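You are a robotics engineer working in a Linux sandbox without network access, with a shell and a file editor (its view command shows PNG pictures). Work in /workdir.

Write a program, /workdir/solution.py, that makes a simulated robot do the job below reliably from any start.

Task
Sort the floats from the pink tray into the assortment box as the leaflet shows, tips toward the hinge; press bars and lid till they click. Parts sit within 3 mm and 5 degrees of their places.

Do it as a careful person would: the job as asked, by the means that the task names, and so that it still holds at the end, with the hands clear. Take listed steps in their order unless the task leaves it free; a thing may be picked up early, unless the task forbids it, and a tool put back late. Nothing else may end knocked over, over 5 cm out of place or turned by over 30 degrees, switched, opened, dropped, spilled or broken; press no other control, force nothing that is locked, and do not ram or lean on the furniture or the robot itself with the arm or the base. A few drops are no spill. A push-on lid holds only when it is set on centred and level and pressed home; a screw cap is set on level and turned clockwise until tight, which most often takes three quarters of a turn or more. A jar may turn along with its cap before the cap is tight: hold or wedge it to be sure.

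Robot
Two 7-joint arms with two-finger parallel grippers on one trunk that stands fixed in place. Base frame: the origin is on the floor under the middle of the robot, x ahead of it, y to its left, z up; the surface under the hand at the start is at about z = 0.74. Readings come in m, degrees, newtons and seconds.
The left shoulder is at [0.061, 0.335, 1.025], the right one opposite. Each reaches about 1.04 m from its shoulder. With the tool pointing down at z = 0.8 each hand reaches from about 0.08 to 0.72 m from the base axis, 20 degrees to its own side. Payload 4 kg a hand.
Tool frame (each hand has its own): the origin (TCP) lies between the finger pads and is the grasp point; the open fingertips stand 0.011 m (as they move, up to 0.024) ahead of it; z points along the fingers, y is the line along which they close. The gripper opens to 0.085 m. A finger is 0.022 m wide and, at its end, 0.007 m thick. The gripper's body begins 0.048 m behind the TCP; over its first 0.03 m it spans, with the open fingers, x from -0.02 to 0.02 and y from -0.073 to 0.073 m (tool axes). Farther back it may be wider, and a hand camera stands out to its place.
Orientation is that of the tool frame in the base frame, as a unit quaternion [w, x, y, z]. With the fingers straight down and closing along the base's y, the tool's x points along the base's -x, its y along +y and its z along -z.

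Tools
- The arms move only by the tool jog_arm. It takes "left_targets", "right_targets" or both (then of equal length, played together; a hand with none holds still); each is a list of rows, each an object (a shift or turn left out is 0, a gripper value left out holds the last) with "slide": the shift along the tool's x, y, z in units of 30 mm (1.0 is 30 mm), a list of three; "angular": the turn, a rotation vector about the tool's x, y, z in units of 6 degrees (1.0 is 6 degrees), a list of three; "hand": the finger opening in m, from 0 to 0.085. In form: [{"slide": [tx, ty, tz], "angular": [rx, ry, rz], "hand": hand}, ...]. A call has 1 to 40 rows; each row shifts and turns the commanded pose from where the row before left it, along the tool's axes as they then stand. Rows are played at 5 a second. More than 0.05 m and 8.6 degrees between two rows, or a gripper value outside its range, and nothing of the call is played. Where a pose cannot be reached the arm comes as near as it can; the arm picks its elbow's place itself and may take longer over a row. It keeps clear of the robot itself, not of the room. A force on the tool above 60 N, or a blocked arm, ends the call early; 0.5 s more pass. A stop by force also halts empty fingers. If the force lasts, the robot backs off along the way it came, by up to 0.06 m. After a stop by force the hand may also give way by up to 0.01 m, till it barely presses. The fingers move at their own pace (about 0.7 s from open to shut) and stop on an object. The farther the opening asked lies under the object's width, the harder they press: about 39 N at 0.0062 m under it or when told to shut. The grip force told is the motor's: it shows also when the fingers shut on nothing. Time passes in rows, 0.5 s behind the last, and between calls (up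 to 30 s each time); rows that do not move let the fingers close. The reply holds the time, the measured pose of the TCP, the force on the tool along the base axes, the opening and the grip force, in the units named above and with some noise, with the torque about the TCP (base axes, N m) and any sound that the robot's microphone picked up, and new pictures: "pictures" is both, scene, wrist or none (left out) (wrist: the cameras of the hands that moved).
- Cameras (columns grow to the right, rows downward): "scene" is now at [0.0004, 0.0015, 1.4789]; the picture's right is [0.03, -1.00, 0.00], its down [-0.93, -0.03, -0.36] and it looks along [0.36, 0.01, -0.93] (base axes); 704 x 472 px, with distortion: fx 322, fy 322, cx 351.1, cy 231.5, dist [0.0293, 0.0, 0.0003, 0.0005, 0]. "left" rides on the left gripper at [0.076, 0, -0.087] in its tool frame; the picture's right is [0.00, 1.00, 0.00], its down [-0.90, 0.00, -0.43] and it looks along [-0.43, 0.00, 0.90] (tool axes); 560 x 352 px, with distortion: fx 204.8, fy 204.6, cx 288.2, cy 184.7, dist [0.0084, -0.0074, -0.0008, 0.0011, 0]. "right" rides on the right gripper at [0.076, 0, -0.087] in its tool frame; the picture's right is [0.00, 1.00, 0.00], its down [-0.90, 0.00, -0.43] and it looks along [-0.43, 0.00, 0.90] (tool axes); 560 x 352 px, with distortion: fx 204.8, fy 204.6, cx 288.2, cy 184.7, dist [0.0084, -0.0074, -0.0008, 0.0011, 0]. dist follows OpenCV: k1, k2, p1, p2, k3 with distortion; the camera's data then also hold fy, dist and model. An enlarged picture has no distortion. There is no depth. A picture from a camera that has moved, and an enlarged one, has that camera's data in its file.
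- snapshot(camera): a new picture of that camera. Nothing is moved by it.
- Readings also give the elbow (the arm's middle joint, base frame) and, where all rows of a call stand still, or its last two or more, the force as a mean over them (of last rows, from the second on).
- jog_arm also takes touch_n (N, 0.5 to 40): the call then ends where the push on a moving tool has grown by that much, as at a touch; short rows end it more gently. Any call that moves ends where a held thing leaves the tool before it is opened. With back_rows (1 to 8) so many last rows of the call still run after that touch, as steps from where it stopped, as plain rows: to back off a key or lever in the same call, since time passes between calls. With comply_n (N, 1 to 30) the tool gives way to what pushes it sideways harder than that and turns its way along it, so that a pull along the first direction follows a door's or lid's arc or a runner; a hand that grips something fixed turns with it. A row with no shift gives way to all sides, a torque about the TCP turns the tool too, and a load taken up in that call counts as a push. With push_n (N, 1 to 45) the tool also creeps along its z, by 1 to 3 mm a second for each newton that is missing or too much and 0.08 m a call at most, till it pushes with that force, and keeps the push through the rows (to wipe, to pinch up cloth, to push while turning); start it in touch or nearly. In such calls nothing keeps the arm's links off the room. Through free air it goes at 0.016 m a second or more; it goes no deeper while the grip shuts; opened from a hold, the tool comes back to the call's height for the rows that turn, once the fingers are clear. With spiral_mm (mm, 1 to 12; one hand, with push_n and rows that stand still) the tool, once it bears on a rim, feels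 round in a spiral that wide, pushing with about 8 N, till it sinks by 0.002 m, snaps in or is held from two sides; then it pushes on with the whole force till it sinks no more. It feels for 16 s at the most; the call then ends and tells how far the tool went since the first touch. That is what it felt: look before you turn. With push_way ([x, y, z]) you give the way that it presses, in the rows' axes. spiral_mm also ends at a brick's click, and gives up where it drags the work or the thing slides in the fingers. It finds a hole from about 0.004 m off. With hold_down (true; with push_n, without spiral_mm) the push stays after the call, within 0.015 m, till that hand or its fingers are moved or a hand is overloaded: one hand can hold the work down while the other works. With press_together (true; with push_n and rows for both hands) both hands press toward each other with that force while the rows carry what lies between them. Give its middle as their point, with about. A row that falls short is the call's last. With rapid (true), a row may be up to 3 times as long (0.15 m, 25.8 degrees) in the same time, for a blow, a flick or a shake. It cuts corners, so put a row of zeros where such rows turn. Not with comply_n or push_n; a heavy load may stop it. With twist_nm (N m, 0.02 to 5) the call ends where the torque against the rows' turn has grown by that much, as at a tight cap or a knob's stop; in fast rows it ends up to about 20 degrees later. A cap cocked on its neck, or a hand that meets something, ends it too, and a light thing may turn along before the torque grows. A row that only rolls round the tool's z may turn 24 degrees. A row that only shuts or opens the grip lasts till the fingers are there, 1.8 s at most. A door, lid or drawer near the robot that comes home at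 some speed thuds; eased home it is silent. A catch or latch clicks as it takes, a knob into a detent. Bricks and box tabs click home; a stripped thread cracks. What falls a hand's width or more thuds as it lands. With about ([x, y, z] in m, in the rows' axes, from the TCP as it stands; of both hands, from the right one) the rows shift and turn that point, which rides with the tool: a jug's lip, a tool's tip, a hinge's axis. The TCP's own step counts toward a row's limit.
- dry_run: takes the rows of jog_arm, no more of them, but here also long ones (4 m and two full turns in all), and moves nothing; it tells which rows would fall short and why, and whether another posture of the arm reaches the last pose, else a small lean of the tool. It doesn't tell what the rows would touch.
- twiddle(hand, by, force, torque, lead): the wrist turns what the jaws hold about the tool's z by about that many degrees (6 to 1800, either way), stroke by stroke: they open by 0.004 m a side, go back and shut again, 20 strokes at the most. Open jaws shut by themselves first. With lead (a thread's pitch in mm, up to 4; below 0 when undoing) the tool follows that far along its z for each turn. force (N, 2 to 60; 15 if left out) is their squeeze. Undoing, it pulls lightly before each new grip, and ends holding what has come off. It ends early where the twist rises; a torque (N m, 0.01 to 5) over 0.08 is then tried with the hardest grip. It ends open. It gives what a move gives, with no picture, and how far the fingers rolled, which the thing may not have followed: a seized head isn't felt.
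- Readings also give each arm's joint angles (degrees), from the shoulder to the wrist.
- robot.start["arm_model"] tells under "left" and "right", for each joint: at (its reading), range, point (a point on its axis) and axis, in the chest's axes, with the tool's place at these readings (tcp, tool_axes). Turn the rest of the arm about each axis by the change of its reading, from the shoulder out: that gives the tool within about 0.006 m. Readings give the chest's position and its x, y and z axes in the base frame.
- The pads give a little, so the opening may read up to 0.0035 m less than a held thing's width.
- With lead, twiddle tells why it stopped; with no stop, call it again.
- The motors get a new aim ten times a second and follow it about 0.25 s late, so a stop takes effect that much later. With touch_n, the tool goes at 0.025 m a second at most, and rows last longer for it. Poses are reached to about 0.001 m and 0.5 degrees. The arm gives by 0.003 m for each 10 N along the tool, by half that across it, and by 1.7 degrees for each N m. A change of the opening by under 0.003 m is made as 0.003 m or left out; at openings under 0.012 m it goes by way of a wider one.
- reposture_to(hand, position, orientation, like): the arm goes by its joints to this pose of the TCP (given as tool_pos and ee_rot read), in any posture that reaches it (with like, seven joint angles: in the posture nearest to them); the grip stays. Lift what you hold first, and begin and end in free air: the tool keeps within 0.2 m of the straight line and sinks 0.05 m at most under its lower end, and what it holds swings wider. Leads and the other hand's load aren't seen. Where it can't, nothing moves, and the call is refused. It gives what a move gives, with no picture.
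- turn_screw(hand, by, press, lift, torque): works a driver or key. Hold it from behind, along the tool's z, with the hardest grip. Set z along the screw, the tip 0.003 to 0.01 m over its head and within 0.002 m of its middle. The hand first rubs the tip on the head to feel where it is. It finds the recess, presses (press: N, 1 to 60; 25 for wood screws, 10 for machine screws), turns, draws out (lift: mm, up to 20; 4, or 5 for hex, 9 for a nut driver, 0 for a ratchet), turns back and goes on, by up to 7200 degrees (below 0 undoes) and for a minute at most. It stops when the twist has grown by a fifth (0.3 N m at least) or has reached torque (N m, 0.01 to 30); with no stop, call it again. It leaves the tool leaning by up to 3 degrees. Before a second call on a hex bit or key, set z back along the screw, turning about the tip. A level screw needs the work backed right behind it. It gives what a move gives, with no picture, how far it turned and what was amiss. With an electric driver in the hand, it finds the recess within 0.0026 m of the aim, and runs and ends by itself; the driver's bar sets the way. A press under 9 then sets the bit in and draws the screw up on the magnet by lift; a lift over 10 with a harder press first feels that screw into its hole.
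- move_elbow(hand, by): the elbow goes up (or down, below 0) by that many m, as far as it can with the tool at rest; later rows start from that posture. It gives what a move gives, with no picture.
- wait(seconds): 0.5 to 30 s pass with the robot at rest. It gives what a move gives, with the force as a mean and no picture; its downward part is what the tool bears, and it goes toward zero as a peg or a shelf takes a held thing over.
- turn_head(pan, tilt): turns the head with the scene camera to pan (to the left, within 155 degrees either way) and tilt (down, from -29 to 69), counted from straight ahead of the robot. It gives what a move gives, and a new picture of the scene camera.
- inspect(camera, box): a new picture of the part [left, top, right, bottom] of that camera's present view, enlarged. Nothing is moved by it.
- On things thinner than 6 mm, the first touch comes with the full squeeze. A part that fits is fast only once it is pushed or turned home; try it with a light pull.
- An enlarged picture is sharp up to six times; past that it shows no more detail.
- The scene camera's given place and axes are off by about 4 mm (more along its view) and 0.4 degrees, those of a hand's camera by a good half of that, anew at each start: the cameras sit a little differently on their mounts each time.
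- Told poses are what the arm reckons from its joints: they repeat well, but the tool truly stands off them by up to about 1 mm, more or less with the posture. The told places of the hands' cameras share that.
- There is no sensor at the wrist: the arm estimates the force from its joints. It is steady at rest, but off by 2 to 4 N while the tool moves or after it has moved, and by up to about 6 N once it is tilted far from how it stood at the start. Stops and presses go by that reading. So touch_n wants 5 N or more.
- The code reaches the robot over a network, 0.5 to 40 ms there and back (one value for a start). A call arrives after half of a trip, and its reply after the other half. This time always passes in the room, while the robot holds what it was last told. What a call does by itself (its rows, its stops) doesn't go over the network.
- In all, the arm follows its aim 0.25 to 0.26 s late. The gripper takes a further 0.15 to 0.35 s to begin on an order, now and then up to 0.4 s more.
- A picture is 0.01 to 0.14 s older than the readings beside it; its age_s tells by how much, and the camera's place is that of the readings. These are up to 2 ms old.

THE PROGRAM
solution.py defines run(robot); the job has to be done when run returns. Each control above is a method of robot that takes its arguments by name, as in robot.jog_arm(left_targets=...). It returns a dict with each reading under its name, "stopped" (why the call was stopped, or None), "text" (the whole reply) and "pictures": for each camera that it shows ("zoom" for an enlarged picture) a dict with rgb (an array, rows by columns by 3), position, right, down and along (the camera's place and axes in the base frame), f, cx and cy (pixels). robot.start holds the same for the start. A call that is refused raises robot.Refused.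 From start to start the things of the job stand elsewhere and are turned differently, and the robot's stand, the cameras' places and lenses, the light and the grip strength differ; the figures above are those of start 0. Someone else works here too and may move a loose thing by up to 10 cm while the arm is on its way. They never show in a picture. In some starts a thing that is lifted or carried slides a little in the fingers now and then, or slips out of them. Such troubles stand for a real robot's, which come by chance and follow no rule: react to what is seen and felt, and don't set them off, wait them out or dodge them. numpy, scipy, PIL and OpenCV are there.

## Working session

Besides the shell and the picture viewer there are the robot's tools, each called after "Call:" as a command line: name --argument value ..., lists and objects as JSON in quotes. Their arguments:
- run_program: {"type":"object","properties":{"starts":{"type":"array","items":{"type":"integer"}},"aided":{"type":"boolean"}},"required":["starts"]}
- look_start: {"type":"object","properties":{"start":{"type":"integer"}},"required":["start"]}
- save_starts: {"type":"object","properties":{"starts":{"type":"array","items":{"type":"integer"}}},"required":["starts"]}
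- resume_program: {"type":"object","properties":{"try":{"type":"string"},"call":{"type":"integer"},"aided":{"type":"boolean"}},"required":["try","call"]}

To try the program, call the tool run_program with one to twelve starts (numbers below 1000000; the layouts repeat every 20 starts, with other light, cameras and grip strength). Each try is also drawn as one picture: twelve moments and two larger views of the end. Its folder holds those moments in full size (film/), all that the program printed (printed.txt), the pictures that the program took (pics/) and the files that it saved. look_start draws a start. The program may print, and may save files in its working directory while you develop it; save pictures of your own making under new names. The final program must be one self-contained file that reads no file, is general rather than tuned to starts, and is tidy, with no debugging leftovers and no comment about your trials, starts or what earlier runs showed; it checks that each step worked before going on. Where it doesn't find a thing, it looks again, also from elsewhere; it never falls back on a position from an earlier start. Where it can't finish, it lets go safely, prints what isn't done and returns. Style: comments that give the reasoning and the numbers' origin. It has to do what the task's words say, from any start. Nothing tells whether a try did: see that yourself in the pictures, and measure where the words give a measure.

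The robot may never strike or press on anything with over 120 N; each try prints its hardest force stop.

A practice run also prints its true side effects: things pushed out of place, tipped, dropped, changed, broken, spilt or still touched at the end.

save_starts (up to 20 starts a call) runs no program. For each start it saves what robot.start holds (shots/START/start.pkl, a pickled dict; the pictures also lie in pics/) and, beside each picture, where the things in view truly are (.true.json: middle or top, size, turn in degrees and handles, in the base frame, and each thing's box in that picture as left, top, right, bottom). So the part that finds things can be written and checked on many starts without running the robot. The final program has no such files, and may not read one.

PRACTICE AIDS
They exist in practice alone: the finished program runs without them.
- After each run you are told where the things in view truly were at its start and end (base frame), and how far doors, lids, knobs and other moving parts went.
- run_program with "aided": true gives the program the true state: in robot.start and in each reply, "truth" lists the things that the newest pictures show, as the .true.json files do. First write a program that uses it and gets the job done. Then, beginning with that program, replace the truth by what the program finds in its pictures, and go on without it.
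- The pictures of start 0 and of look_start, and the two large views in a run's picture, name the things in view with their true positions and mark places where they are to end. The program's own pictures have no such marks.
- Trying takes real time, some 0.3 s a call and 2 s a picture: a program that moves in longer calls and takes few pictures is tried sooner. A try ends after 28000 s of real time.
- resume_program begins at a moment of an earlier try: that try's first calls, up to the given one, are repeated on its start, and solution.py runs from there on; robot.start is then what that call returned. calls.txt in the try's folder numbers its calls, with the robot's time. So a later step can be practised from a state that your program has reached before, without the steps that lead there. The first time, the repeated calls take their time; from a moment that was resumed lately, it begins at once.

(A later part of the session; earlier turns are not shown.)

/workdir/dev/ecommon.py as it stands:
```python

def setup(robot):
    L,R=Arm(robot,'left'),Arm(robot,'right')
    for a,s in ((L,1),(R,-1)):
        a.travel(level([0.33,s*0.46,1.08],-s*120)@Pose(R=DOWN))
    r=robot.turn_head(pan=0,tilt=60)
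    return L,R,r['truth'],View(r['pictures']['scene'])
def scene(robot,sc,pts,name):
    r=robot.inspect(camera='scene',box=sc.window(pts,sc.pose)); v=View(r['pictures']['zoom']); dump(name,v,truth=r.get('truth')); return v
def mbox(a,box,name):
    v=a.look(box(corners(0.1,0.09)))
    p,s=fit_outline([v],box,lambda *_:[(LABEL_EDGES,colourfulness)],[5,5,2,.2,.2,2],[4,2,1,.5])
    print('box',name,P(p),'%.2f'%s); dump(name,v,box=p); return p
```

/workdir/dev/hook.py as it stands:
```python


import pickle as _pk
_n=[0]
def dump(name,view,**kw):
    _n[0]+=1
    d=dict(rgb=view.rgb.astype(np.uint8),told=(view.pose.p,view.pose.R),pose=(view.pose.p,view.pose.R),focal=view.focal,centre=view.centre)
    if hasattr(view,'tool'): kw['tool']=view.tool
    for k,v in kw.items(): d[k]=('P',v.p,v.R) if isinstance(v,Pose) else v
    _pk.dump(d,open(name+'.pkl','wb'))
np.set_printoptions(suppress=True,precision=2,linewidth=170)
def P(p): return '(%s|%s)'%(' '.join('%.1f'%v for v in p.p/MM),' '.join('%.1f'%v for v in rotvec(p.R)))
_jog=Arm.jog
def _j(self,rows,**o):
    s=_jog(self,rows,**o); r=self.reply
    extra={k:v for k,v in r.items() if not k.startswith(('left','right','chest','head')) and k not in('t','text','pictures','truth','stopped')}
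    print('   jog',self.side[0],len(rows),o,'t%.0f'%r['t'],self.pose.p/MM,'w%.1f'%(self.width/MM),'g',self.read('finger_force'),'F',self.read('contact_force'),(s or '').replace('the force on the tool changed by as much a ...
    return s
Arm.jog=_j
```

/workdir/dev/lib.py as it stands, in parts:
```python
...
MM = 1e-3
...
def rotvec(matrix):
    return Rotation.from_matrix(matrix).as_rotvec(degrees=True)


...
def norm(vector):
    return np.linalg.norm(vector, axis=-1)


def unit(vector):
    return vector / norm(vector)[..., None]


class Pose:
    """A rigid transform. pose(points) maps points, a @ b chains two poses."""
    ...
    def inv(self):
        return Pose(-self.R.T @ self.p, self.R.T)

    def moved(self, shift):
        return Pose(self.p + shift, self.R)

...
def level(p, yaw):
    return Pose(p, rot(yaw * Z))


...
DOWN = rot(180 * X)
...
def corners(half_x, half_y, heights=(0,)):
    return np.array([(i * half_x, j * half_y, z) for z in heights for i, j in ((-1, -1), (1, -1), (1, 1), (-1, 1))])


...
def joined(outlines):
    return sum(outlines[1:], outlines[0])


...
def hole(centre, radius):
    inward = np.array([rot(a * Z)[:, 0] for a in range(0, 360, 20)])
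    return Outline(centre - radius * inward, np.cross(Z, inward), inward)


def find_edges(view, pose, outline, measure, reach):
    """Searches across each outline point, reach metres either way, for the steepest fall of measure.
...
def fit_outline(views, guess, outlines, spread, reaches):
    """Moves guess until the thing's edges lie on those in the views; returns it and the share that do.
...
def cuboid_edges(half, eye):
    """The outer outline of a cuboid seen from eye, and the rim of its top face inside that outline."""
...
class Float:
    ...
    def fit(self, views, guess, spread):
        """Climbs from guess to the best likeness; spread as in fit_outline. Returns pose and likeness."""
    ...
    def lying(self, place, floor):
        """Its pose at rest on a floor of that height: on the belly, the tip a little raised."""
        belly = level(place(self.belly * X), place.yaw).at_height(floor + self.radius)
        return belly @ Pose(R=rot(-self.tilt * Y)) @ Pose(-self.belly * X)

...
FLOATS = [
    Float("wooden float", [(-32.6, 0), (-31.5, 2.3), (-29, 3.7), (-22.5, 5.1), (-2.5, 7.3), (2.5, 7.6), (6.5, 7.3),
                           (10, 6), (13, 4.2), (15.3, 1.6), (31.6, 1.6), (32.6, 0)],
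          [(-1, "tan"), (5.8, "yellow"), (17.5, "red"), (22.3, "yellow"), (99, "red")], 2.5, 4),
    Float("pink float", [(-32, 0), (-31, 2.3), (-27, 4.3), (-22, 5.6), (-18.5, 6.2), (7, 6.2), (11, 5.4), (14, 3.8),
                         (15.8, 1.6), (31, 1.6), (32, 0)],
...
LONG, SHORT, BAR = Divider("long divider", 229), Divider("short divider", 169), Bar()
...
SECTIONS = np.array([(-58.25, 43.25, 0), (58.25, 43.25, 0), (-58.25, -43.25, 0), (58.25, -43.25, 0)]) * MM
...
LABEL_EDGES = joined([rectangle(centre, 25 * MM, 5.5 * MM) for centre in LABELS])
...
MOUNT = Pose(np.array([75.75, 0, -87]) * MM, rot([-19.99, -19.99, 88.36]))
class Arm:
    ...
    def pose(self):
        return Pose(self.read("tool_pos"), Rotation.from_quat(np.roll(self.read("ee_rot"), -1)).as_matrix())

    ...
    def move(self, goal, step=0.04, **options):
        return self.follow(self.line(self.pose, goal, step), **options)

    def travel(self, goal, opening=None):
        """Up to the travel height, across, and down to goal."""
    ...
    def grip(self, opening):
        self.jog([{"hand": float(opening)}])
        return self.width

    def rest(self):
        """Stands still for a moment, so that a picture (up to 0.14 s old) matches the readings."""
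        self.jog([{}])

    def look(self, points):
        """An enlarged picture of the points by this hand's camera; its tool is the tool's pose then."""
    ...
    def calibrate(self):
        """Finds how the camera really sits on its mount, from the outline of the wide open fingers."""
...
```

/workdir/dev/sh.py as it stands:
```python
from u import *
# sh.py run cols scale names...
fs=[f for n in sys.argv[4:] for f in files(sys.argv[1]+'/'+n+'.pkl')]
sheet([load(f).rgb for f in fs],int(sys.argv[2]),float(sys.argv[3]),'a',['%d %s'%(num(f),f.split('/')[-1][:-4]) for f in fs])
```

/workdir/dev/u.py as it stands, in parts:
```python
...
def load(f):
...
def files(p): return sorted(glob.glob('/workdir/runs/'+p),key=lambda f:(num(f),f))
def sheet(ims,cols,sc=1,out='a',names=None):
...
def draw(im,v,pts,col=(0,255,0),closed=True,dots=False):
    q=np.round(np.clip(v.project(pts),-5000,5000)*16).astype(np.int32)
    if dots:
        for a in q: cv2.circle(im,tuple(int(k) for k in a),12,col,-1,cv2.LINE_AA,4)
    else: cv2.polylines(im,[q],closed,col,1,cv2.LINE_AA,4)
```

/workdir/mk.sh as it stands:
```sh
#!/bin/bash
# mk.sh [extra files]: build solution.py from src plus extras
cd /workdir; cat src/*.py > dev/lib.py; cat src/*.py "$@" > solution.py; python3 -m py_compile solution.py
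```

Call:
run_program --starts '[2,4]' --aided true

```text
start 2: the program ran to its end; ended at 26 s after 11 calls; force stops 0; side effects: none; picture: runs/011_start2/film.png
truly, at the start (base frame, m): assortment box middle [0.472, 0.11, 0.757], turned 9.0 degrees; big wooden float middle [0.573, 0.283, 0.751], turned -7.0 degrees; big wooden float middle [0.573, 0.393, 0.751], turned 13.0 degrees; big wooden float middle [0.4, 0.283, 0.751], turned -169.0 degrees; big pink float middle [0.573, 0.338, 0.75], turned 170.0 degrees; big pink float middle [0.573, 0.448, 0.75], turned -7.0 degrees; big pink float middle [0.401, 0.338, 0.75], turned 7.0 degrees; big lime float middle [0.487, 0.448, 0.751], turned 177.0 degrees; big lime float middle [0.402, 0.393, 0.751], turned 178.0 degrees; big lime float middle [0.4, 0.448, 0.751], turned -16.0 degrees; big orange float middle [0.485, 0.393, 0.753], turned -3.0 degrees; big orange float middle [0.485, 0.283, 0.753], turned -13.0 degrees; big orange float middle [0.485, 0.337, 0.753], turned 14.0 degrees; long divider middle [0.472, -0.095, 0.761], turned 0.0 degrees; short divider middle [0.472, -0.135, 0.761], turned 0.0 degrees; keeper bar middle [0.418, -0.394, 0.746], turned 83.0 degrees
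truly, at the end (base frame, m): assortment box middle [0.472, 0.11, 0.757], turned 9.0 degrees; big wooden float middle [0.567, 0.376, 0.751], turned -9.0 degrees; big wooden float middle [0.571, 0.486, 0.751], turned 11.0 degrees; big wooden float middle [0.394, 0.382, 0.751], turned -171.0 degrees; big pink float middle [0.568, 0.431, 0.75], turned 168.0 degrees; big pink float middle [0.573, 0.541, 0.75], turned -9.0 degrees; big pink float middle [0.397, 0.437, 0.75], turned 5.0 degrees; big lime float middle [0.487, 0.544, 0.751], turned 175.0 degrees; big lime float middle [0.399, 0.492, 0.751], turned 176.0 degrees; big lime float middle [0.4, 0.547, 0.751], turned -18.0 degrees; big orange float middle [0.482, 0.482, 0.753], turned -7.0 degrees; big orange float middle [0.477, 0.373, 0.753], turned -16.0 degrees; big orange float middle [0.483, 0.427, 0.753], turned 9.0 degrees; long divider middle [0.472, -0.095, 0.761], turned 0.0 degrees; short divider middle [0.472, -0.135, 0.761], turned 0.0 degrees; keeper bar middle [0.418, -0.394, 0.746], turned 83.0 degrees

start 4: the program ran to its end; ended at 183 s after 124 calls; force stops 0; side effects: none; picture: runs/011_start4/film.png
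truly, at the start (base frame, m): assortment box middle [0.483, 0.02, 0.757], turned -94.0 degrees; big wooden float middle [0.623, 0.232, 0.751], turned -7.0 degrees; big wooden float middle [0.623, 0.343, 0.751], turned 13.0 degrees; big wooden float middle [0.451, 0.232, 0.751], turned -169.0 degrees; big pink float middle [0.623, 0.288, 0.75], turned 170.0 degrees; big pink float middle [0.623, 0.397, 0.75], turned -7.0 degrees; big pink float middle [0.451, 0.288, 0.75], turned 7.0 degrees; big lime float middle [0.538, 0.397, 0.751], turned 177.0 degrees; big lime float middle [0.452, 0.342, 0.751], turned 178.0 degrees; big lime float middle [0.45, 0.398, 0.751], turned -16.0 degrees; big orange float middle [0.546, 0.341, 0.753], turned -26.0 degrees; big orange float middle [0.535, 0.233, 0.753], turned -13.0 degrees; big orange float middle [0.535, 0.287, 0.753], turned 14.0 degrees; long divider middle [0.522, -0.145, 0.761], turned 0.0 degrees; short divider middle [0.522, -0.185, 0.761], turned 0.0 degrees; keeper bar middle [0.424, -0.3, 0.754], turned -94.0 degrees
truly, at the end (base frame, m): assortment box middle [0.483, 0.02, 0.757], turned -94.0 degrees; big wooden float middle [0.623, 0.232, 0.751], turned -7.0 degrees; big wooden float middle [0.623, 0.343, 0.751], turned 13.0 degrees; big wooden float middle [0.451, 0.232, 0.751], turned -169.0 degrees; big pink float middle [0.623, 0.288, 0.75], turned 170.0 degrees; big pink float middle [0.623, 0.397, 0.75], turned -7.0 degrees; big pink float middle [0.451, 0.288, 0.75], turned 7.0 degrees; big lime float middle [0.538, 0.397, 0.751], turned 177.0 degrees; big lime float middle [0.452, 0.342, 0.751], turned 178.0 degrees; big lime float middle [0.45, 0.398, 0.751], turned -16.0 degrees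; big orange float middle [0.546, 0.341, 0.753], turned -26.0 degrees; big orange float middle [0.535, 0.233, 0.753], turned -13.0 degrees; big orange float middle [0.535, 0.287, 0.753], turned 14.0 degrees; long divider middle [0.522, -0.145, 0.761], turned 0.0 degrees; short divider middle [0.522, -0.185, 0.761], turned 0.0 degrees; keeper bar middle [0.424, -0.3, 0.754], turned -94.0 degrees
```

```bash
cd /workdir/dev; cut -c1-150 ../runs/011_start2/printed.txt; python3 sh.py '011_start2' 2 1 't?'; python3 -c "
from u import *
E=np.load('../runs/011_start4/E.npy'); print(E.mean(0)); print(E.std(0)); E=E-E.mean((0,1))
for a in range(4): print(a,[(E[:,a,k]*E[:,a+1,k]).sum().round(1)/(E[:,a,k]**2).sum().round(1) for k in (0,1,5)])
print(E[:10,:,0].T);print(E[:10,:,1].T)"
```

```text
   jog l 11 {} t3 [ 330.   459.9 1079.7] w85.2 g 0.1 F [ 0.  -1.8  1.8]  
   jog r 15 {} t6 [ 330.  -460.3 1080.7] w85.2 g 0.0 F [ 0.3  1.4 -0.2]  
   jog l 37 {} t16 [486.9 468.1 803.5] w75.1 g 0.0 F [ 0.8 -1.   1.1]  
   jog l 15 {'touch_n': 6} t19 [487.2 469.1 758.4] w75.1 g 0.0 F [ 1.4 -0.3  2.7]  
   jog l 17 {'push_n': 8} t23 [487.6 570.  758.2] w76.1 g 2.1 F [-0.1 -0.2 10.5]  
   jog l 14 {} t26 [ 329.2  459.5 1076.6] w75.1 g 0.1 F [ 1.4 -0.4  1.3]  
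                                                                                                                                                      
[[ 1.49  0.04 -2.46 -0.2  -0.18 -0.11]
 [ 1.81  0.01 -2.72 -0.28 -0.15 -0.13]
 [ 1.97 -0.11 -2.69 -0.25 -0.13 -0.11]
 [ 2.09 -0.12 -2.88 -0.23 -0.14 -0.11]
 [ 2.17 -0.03 -2.63 -0.23 -0.22 -0.11]]
[[0.33 0.41 1.58 0.05 0.08 0.02]
 [0.41 0.42 1.61 0.06 0.08 0.04]
 [0.39 0.43 1.63 0.04 0.05 0.  ]
 [0.29 0.32 1.72 0.   0.07 0.  ]
 [0.29 0.29 1.63 0.   0.05 0.  ]]
0 [np.float64(0.3088235294117647), np.float64(0.5121951219512195), np.float64(nan)]
1 [np.float64(0.46511627906976744), np.float64(0.6666666666666666), np.float64(-0.0)]
2 [np.float64(0.2368421052631579), np.float64(0.5555555555555556), np.float64(nan)]
3 [np.float64(1.0344827586206897), np.float64(0.7777777777777778), np.float64(nan)]
[[-1.2  -0.9  -0.36 -0.54 -0.73 -0.78 -0.49 -0.54 -0.14 -0.45]
 [-0.7  -0.5   0.34  0.06  0.07  0.22 -0.39  0.16 -0.04 -0.25]
 [-0.5  -0.7   0.14  0.46  0.17  0.02  0.11 -0.34  0.66 -0.25]
 [-0.4  -0.    0.34 -0.24  0.37 -0.18  0.01  0.46  0.46  0.35]
 [-0.4   0.2   0.34 -0.34  0.37 -0.08  0.01  0.46  0.66  0.45]]
[[ 0.18  0.34 -0.21 -0.46 -0.67 -1.01 -0.48 -0.09  0.25  0.1 ]
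 [ 0.08  0.44 -0.51 -0.26 -0.57 -0.11 -0.48 -0.49 -0.25  0.7 ]
 [-0.32 -0.36 -0.61 -0.36 -0.57 -0.11 -0.48  0.11 -0.45  0.3 ]
 [-0.12 -0.36 -0.71 -0.36 -0.27 -0.01 -0.18 -0.09 -0.25  0.5 ]
 [-0.12 -0.26 -0.41 -0.16 -0.17 -0.01 -0.18  0.01 -0.05  0.5 ]]<string>:4: RuntimeWarning: invalid value encountered in scalar divide
```

View /workdir/pics/a.png

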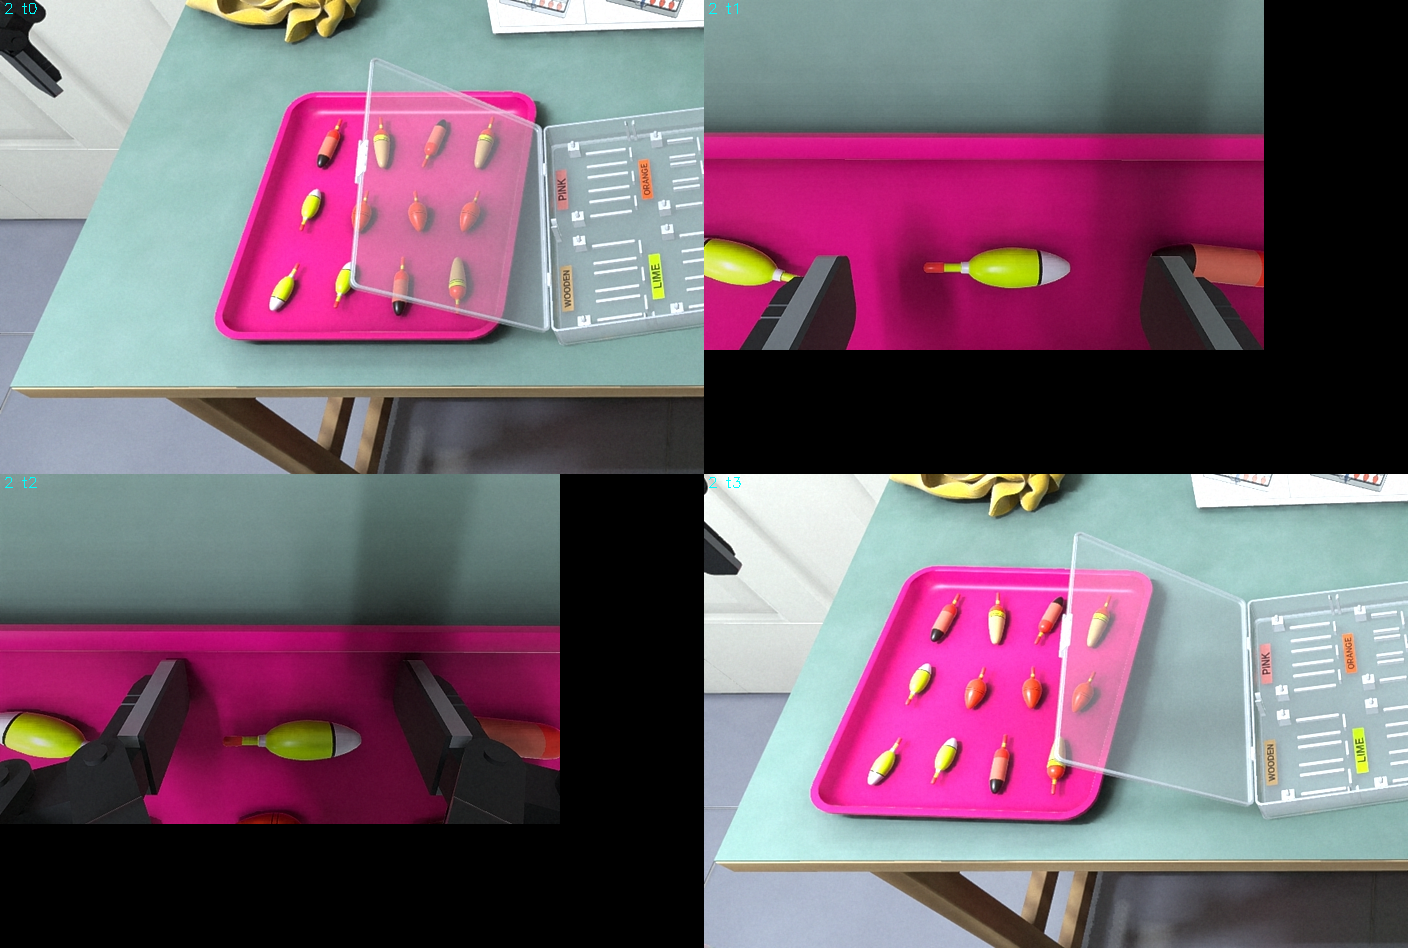

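```bash
cd /workdir/dev && cat > t7.py <<'EOF'
from u import *
FY=[37.6,37.6,-45.1,-44.8]; ims=[]
def prof(im,v,k,p,col):
    eye=p.inv()(v.pose.p); side=np.cross(X,unit(eye*(0,1,1)))
    for s in (-1,1): draw(im,v,p(k.s[:,None]*X+s*k.r[:,None]*side),col,False)
for f in files('010*/f??1.pkl'):
    i=int(f[-7]); sl=int(f[-6])-1; k=FLOATS[i]; v=load(f); w=load(f[:-5]+'3.pkl'); b=load(f[:-5]+'box.pkl'); w2=load(f[:-5]+'2.pkl')
    seat=k.lying(level([SECTIONS[i][0]+sl*.031,(FY[i]+.8)*MM,0],90),0)
    B,s=fit_outline([w],b.box,lambda *_:[(LABEL_EDGES,colourfulness)],[3,3,1,.1,.1,.3],[4,2,1,.5])
    q,sc=k.fit([w],B@seat,(2,2,0,0,0,4))
    q2,sc2=k.fit([w,w2],B@seat,(2,2,1,0,2,4))
    q3,sc3=k.fit([w2],B@seat,(2,2,0,0,0,4))
    print(f[-8:-5],'box shift',(b.box.inv()@B).p/MM,'placed',((B@seat).inv()@q).p/MM,'stereo',((B@seat).inv()@q2).p/MM,rotvec(((B@seat).inv()@q2).R),'low',((B@seat).inv()@q3).p[0]/MM//.1/10,'inhand',(v.tool.inv()@v.fit).p/MM,(w2.tool.inv()@q2).p/MM)
    if sl==1:
        im=v.rgb.astype(np.uint8).copy(); prof(im,v,k,v.fit,(0,255,0)); ims.append(im[:,140:420])
sheet(ims,4,1.5)
EOF
python3 t7.py
```

```text
f00 box shift [ 0.53 -0.17 -0.28] placed [ 2.98 -0.12  0.  ] stereo [ 2.9  -0.11 -1.04] [0.   0.42 0.42] low 1.8 inhand [ 3.48  0.03 20.56] [ 1.48 -0.22 23.77]
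f01 box shift [ 0.41 -0.13  0.35] placed [ 2.59 -0.35  0.  ] stereo [ 2.67 -0.32 -1.22] [0.   0.38 0.62] low 1.5 inhand [ 3.16  0.1  20.48] [ 1.2  -0.14 23.69]
f02 box shift [-0.21  0.56  0.16] placed [ 1.55 -0.68  0.  ] stereo [ 1.57 -0.66 -1.54] [ 0.    0.07 -0.37] low 0.2 inhand [ 3.39  0.1  21.09] [ 1.26  0.13 23.91]
f30 box shift [ 0.59 -0.14 -0.07] placed [1.65 0.91 0.  ] stereo [ 1.51  0.91 -1.  ] [ 0.   -0.62  0.05] low 0.8 inhand [-0.84  0.06 19.96] [-2.88  0.65 23.42]
f31 box shift [-0.13  0.19 -0.58] placed [ 2.32 -0.53  0.  ] stereo [ 2.19 -0.57 -0.4 ] [-0.   -0.8  -0.44] low 1.8 inhand [-1.23  0.05 19.2 ] [-3.25 -0.39 22.72]
f32 box shift [ 0.45 -0.06 -0.17] placed [2.18 0.72 0.  ] stereo [ 2.01  0.64 -1.17] [-0.   -0.31  0.14] low 1.2 inhand [-1.17  0.08 20.73] [-2.91  0.38 22.84]
f10 box shift [ 0.13  0.54 -0.06] placed [0.59 0.55 0.  ] stereo [ 0.63  0.52 -0.53] [-0.   -0.71 -0.18] low 0.4 inhand [-2.75  0.03 20.5 ] [-3.39  0.23 23.4 ]
f11 box shift [ 0.29  0.35 -0.57] placed [1.38 0.24 0.  ] stereo [ 1.46  0.15 -0.54] [-0.   -0.38  0.57] low 1.3 inhand [-4.35 -0.01 20.03] [-5.67 -0.22 23.62]
f12 box shift [-0.25  0.67  0.16] placed [ 1.56 -0.41  0.  ] stereo [ 1.65 -0.41 -0.21] [0.   0.65 1.14] low 0.8 inhand [-2.83 -0.03 19.88] [-4.85 -0.64 23.2 ]
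f20 box shift [-0.13  0.98 -0.28] placed [0.68 0.29 0.  ] stereo [ 0.69  0.23 -0.47] [-0.    0.83  0.24] low 0.1 inhand [-4.14  0.08 20.5 ] [-5.66  0.3  23.4 ]
f21 box shift [0.22 0.12 0.18] placed [ 1.33 -0.31  0.  ] stereo [ 1.37 -0.39 -0.4 ] [-0.    0.26 -0.45] low 1.0 inhand [-5.32 -0.03 20.2 ] [-6.74  0.12 23.05]
f22 box shift [0.22 0.46 0.06] placed [ 0.81 -0.4   0.  ] stereo [ 0.87 -0.45 -0.54] [-0.    1.41 -0.06] low 0.2 inhand [-5.    0.04 20.81] [-6.29  0.17 23.45]
```

View /workdir/pics/a.png

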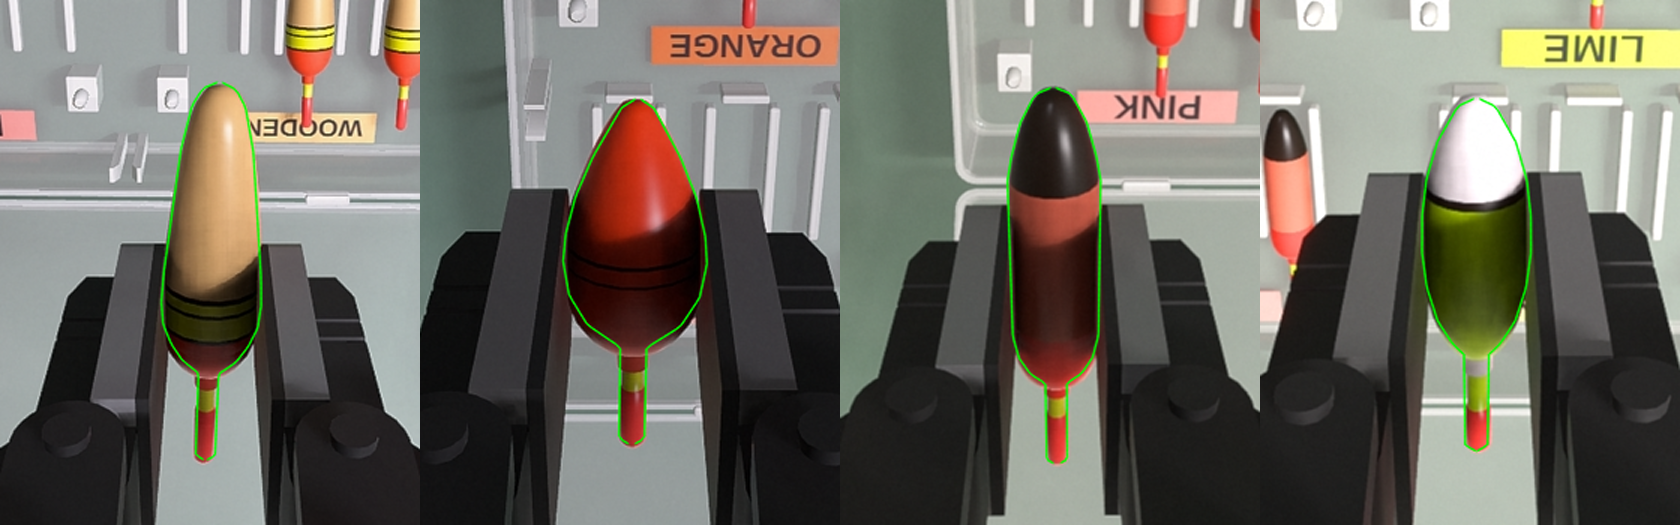

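```bash
cd /workdir/dev && cat > t7.py <<'EOF'
from u import *
def sameness(rgb): return -norm(rgb-rgb[:,:1])/16
def O(eye,reach):
    outer,inner=cuboid_edges(BAR.half,eye)
    o=[(joined(outer),sameness)]
    if reach<=2: o+=[(joined([hole(c,2.5*MM) for c in BAR.holes]),brightness)]
    return o
ims=[]
for f in files('010*/b?1.pkl'):
    v=load(f); w=load(f[:-5]+'0.pkl')
    q,s=fit_outline([v],v.tool@v.held,O,[2,.3,2,.1,2,.3],[4,2,1,.5,.4])
    h=v.tool.inv()@q
    p,s2=fit_outline([w],w.fit,O,[2,2,3,.1,3,2],[4,2,1,.5,.4])
    print(f[-14:],v.held.p/MM,h.p/MM,rotvec(DOWN@h.R),round(s,2),'|',p.p/MM,(p.p-w.fit.p)/MM,np.degrees(p.R[2,0]).round(1),round(s2,2))
    im=v.rgb.astype(np.uint8).copy()
    for o,m in O(q.inv()(v.pose.p),.4):
        g,px,_=find_edges(v,q,o,m,.4*MM)
        draw(im,v,q(o.points[g]),(0,255,0),dots=True); draw(im,v,q(o.points[~g]),(255,0,0),dots=True)
    ims.append(im[:,220:340])
sheet(ims,6,2.2)
EOF
python3 t7.py
```

```text
start0/b01.pkl [-0.12  0.   22.47] [ 0.27  0.04 21.84] [-0.11  0.68 -0.16] 0.58 | [ 488.99 -245.    751.53] [-0.04  0.05  0.2 ] -1.4 0.71
start0/b11.pkl [-0.4   0.   22.63] [-1.53 -0.02 23.07] [-0.23  0.66 -0.04] 0.35 | [ 393.21 -335.65  743.44] [ 0.09 -0.08 -0.73] -1.1 0.48
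start0/b31.pkl [ 0.36  0.   22.75] [ 0.53  0.01 22.25] [ 0.23  0.47 -0.1 ] 0.6 | [ 488.73 -195.01  751.79] [-0.05  0.06  0.35] -1.0 0.78
start3/b01.pkl [ 0.08  0.   22.05] [-0.65  0.04 25.27] [ 0.34  0.35 -0.13] 0.65 | [ 487.71 -194.95  754.66] [-0.01 -0.05  0.02] 2.4 0.92
start3/b11.pkl [ 0.36  0.   22.16] [ 0.29  0.05 24.67] [-0.35  0.04 -0.14] 0.67 | [ 358.2  -195.17  754.6 ] [-0.04 -0.02  0.16] 3.2 0.84
start3/b31.pkl [ 0.56  0.   21.59] [ 0.41  0.08 24.32] [ 0.11  0.68 -0.16] 0.7 | [ 488.2  -245.13  751.92] [ 0.01 -0.08 -0.59] -1.9 0.85
```

View /workdir/pics/a.png

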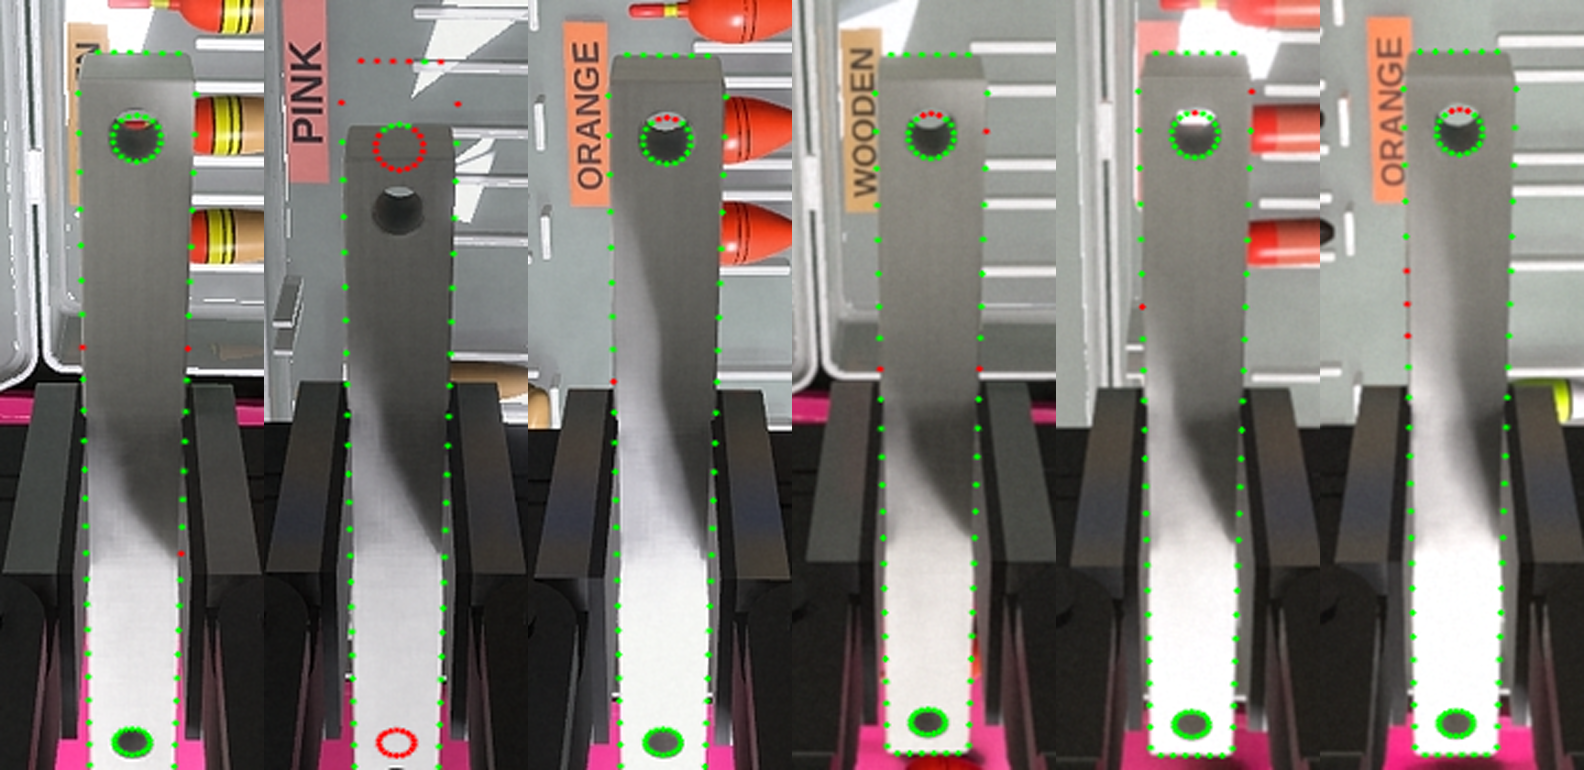

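```bash
cd /workdir && cat > dev/e4.py <<'EOF'

def run(robot):
    L,R,truth,sc=setup(robot); tr={t['name']:t for t in truth}
    print(R.calibrate(),P(MOUNT.inv()@R.mount)); print(L.calibrate(),P(MOUNT.inv()@L.mount))
    for a,name,up,op,cl in ((R,'keeper bar',.022,.03,0),(R,'long divider',.0245,.02,0),(R,'short divider',.0245,.02,0),(L,'big wooden float',.0205,.03,.012)):
        t=tr[name]; g=level(t['centre'],t['yaw']+180)@Pose([.025 if 'div' in name else 0,0,up],DOWN); n=name[0]
        if a is L: R.travel(level([0.33,-0.46,1.08],120)@Pose(R=DOWN))
        a.travel(g.moved(.15*Z),opening=.085); print(a.calibrate(),P(MOUNT.inv()@a.mount))
        a.move(g.moved(.03*Z),opening=op); a.move(g,.005); a.grip(cl); g=a.pose; print(name,t,P(g))
        dump(n+'0',a.look(a.pose(corners(.06,.02,(.02,)))))
        a.move(g.moved(.04*Z),.01); a.rest()
        dump(n+'1',a.look(a.pose(corners(.06,.02,(.02,)))))
        s=unit(np.array([.3,0,-.38])); z=np.cross(Y,s); z*=-np.sign(z[2])
        a.travel(Pose([.3,0,1.1],np.c_[np.cross(s,z),s,z])); a.rest()
        v=scene(robot,sc,a.pose(corners(.058,.001,(.0,.04))),n+'2'); dump(n+'2',v,tool=a.pose)
        if 'div' in name: v=scene(robot,sc,a.pose(np.array([.06,0,0])+corners(.058,.001,(.0,.04))),n+'3')
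        a.travel(g.moved(.05*Z)); a.move(g.moved(.03*Z),.005); a.move(g,.003,touch_n=6); a.grip(op); a.move(g.moved(.04*Z),.01)
    print(' '*2500)
EOF
./mk.sh dev/hook.py dev/ecommon.py dev/e4.py
```

```text
(no output)
```

Call:
run_program --starts '[3]' --aided true

```text
start 3: the program ran to its end; ended at 128 s after 77 calls; force stops 0; side effects: none; picture: runs/012_start3/film.png
truly, at the start (base frame, m): assortment box middle [0.392, 0.093, 0.757], turned -86.0 degrees; big wooden float middle [0.523, 0.282, 0.751], turned -7.0 degrees; big wooden float middle [0.523, 0.393, 0.751], turned 13.0 degrees; big wooden float middle [0.351, 0.282, 0.751], turned -169.0 degrees; big pink float middle [0.523, 0.338, 0.75], turned 170.0 degrees; big pink float middle [0.523, 0.447, 0.75], turned -7.0 degrees; big pink float middle [0.351, 0.338, 0.75], turned 7.0 degrees; big lime float middle [0.438, 0.447, 0.751], turned 177.0 degrees; big lime float middle [0.352, 0.392, 0.751], turned 178.0 degrees; big lime float middle [0.35, 0.448, 0.751], turned -16.0 degrees; big orange float middle [0.435, 0.393, 0.753], turned -3.0 degrees; big orange float middle [0.435, 0.283, 0.753], turned -13.0 degrees; big orange float middle [0.435, 0.337, 0.753], turned 14.0 degrees; long divider middle [0.422, -0.095, 0.761], turned 0.0 degrees; short divider middle [0.422, -0.135, 0.761], turned 0.0 degrees; keeper bar middle [0.357, -0.195, 0.754], turned 0.0 degrees
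truly, at the end (base frame, m): assortment box middle [0.392, 0.093, 0.757], turned -86.0 degrees; big wooden float middle [0.523, 0.282, 0.751], turned -7.0 degrees; big wooden float middle [0.523, 0.393, 0.751], turned 13.0 degrees; big wooden float middle [0.351, 0.283, 0.751], turned -170.0 degrees; big pink float middle [0.523, 0.338, 0.75], turned 170.0 degrees; big pink float middle [0.523, 0.447, 0.75], turned -7.0 degrees; big pink float middle [0.351, 0.338, 0.75], turned 7.0 degrees; big lime float middle [0.438, 0.447, 0.751], turned 177.0 degrees; big lime float middle [0.352, 0.392, 0.751], turned 178.0 degrees; big lime float middle [0.35, 0.448, 0.751], turned -16.0 degrees; big orange float middle [0.435, 0.393, 0.753], turned -3.0 degrees; big orange float middle [0.435, 0.283, 0.753], turned -13.0 degrees; big orange float middle [0.435, 0.337, 0.753], turned 14.0 degrees; long divider middle [0.422, -0.096, 0.761], turned 0.0 degrees; short divider middle [0.423, -0.135, 0.761], turned 0.0 degrees; keeper bar middle [0.357, -0.196, 0.754], turned 0.0 degrees
```

```bash
cd /workdir/dev; grep -v '{} t' ../runs/012_start3/printed.txt | cut -c1-250; python3 sh.py '012_start3' 2 1.3 '?2' '?3'
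```

```text
True (-1.2 0.8 -2.7|-0.1 0.0 0.1)
True (0.9 2.1 -0.7|0.0 0.2 0.3)
True (-1.5 0.7 -2.8|-0.1 0.1 -0.0)
keeper bar {'name': 'keeper bar', 'centre': [0.357, -0.195, 0.754], 'size': [0.1, 0.012, 0.012], 'yaw': 0.0, 'tilt': 0, 'foot_top_z': [0.748, 0.76]} (357.9 -195.1 775.9|0.5 179.7 -0.2)
   jog r 11 {'touch_n': 6} t41 [ 357.5 -194.5  776.1] w11.9 g 37.6 F [ 0.2  0.  -0.1]  
True (-2.4 1.8 -4.3|-0.1 0.1 -0.9)
long divider {'name': 'long divider', 'centre': [0.422, -0.095, 0.761], 'size': [0.229, 0.003, 0.027], 'yaw': 0.0, 'tilt': 0, 'foot_top_z': [0.748, 0.775]} (397.6 -95.1 784.7|-0.4 -179.8 0.2)
   jog r 11 {'touch_n': 6} t66 [397.1 -94.4 793.6] w2.7 g 32.4 F [ 1.1 -1.   0.9] stopped in row 10 (right hand): touch {'stopped in row 10 (right hand)': "the force on the tool changed by as much as was asked; the commanded pose now lies on the row'
True (-1.6 0.7 -2.6|-0.1 0.2 -0.0)
short divider {'name': 'short divider', 'centre': [0.422, -0.135, 0.761], 'size': [0.169, 0.003, 0.027], 'yaw': 0.0, 'tilt': 0, 'foot_top_z': [0.748, 0.775]} (398.0 -134.9 786.3|0.0 179.9 0.4)
   jog r 11 {'touch_n': 6} t92 [ 399.  -135.3  786.7] w2.7 g 33.2 F [ 0.4 -1.1  0.2]  
False (0.9 2.1 -0.7|0.0 0.2 0.3)
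big wooden float {'name': 'big wooden float', 'centre': [0.351, 0.282, 0.751], 'size': [0.065, 0.015, 0.015], 'yaw': -169.0, 'tilt': 4, 'foot_top_z': [0.742, 0.761]} (351.0 282.5 772.1|179.2 16.6 -0.2)
   jog l 11 {'touch_n': 6} t125 [352.  283.1 773.1] w14.9 g 18.1 F [-0.1 -0.9  0.7]  
                                                                                                                                                                                                                                                          
```

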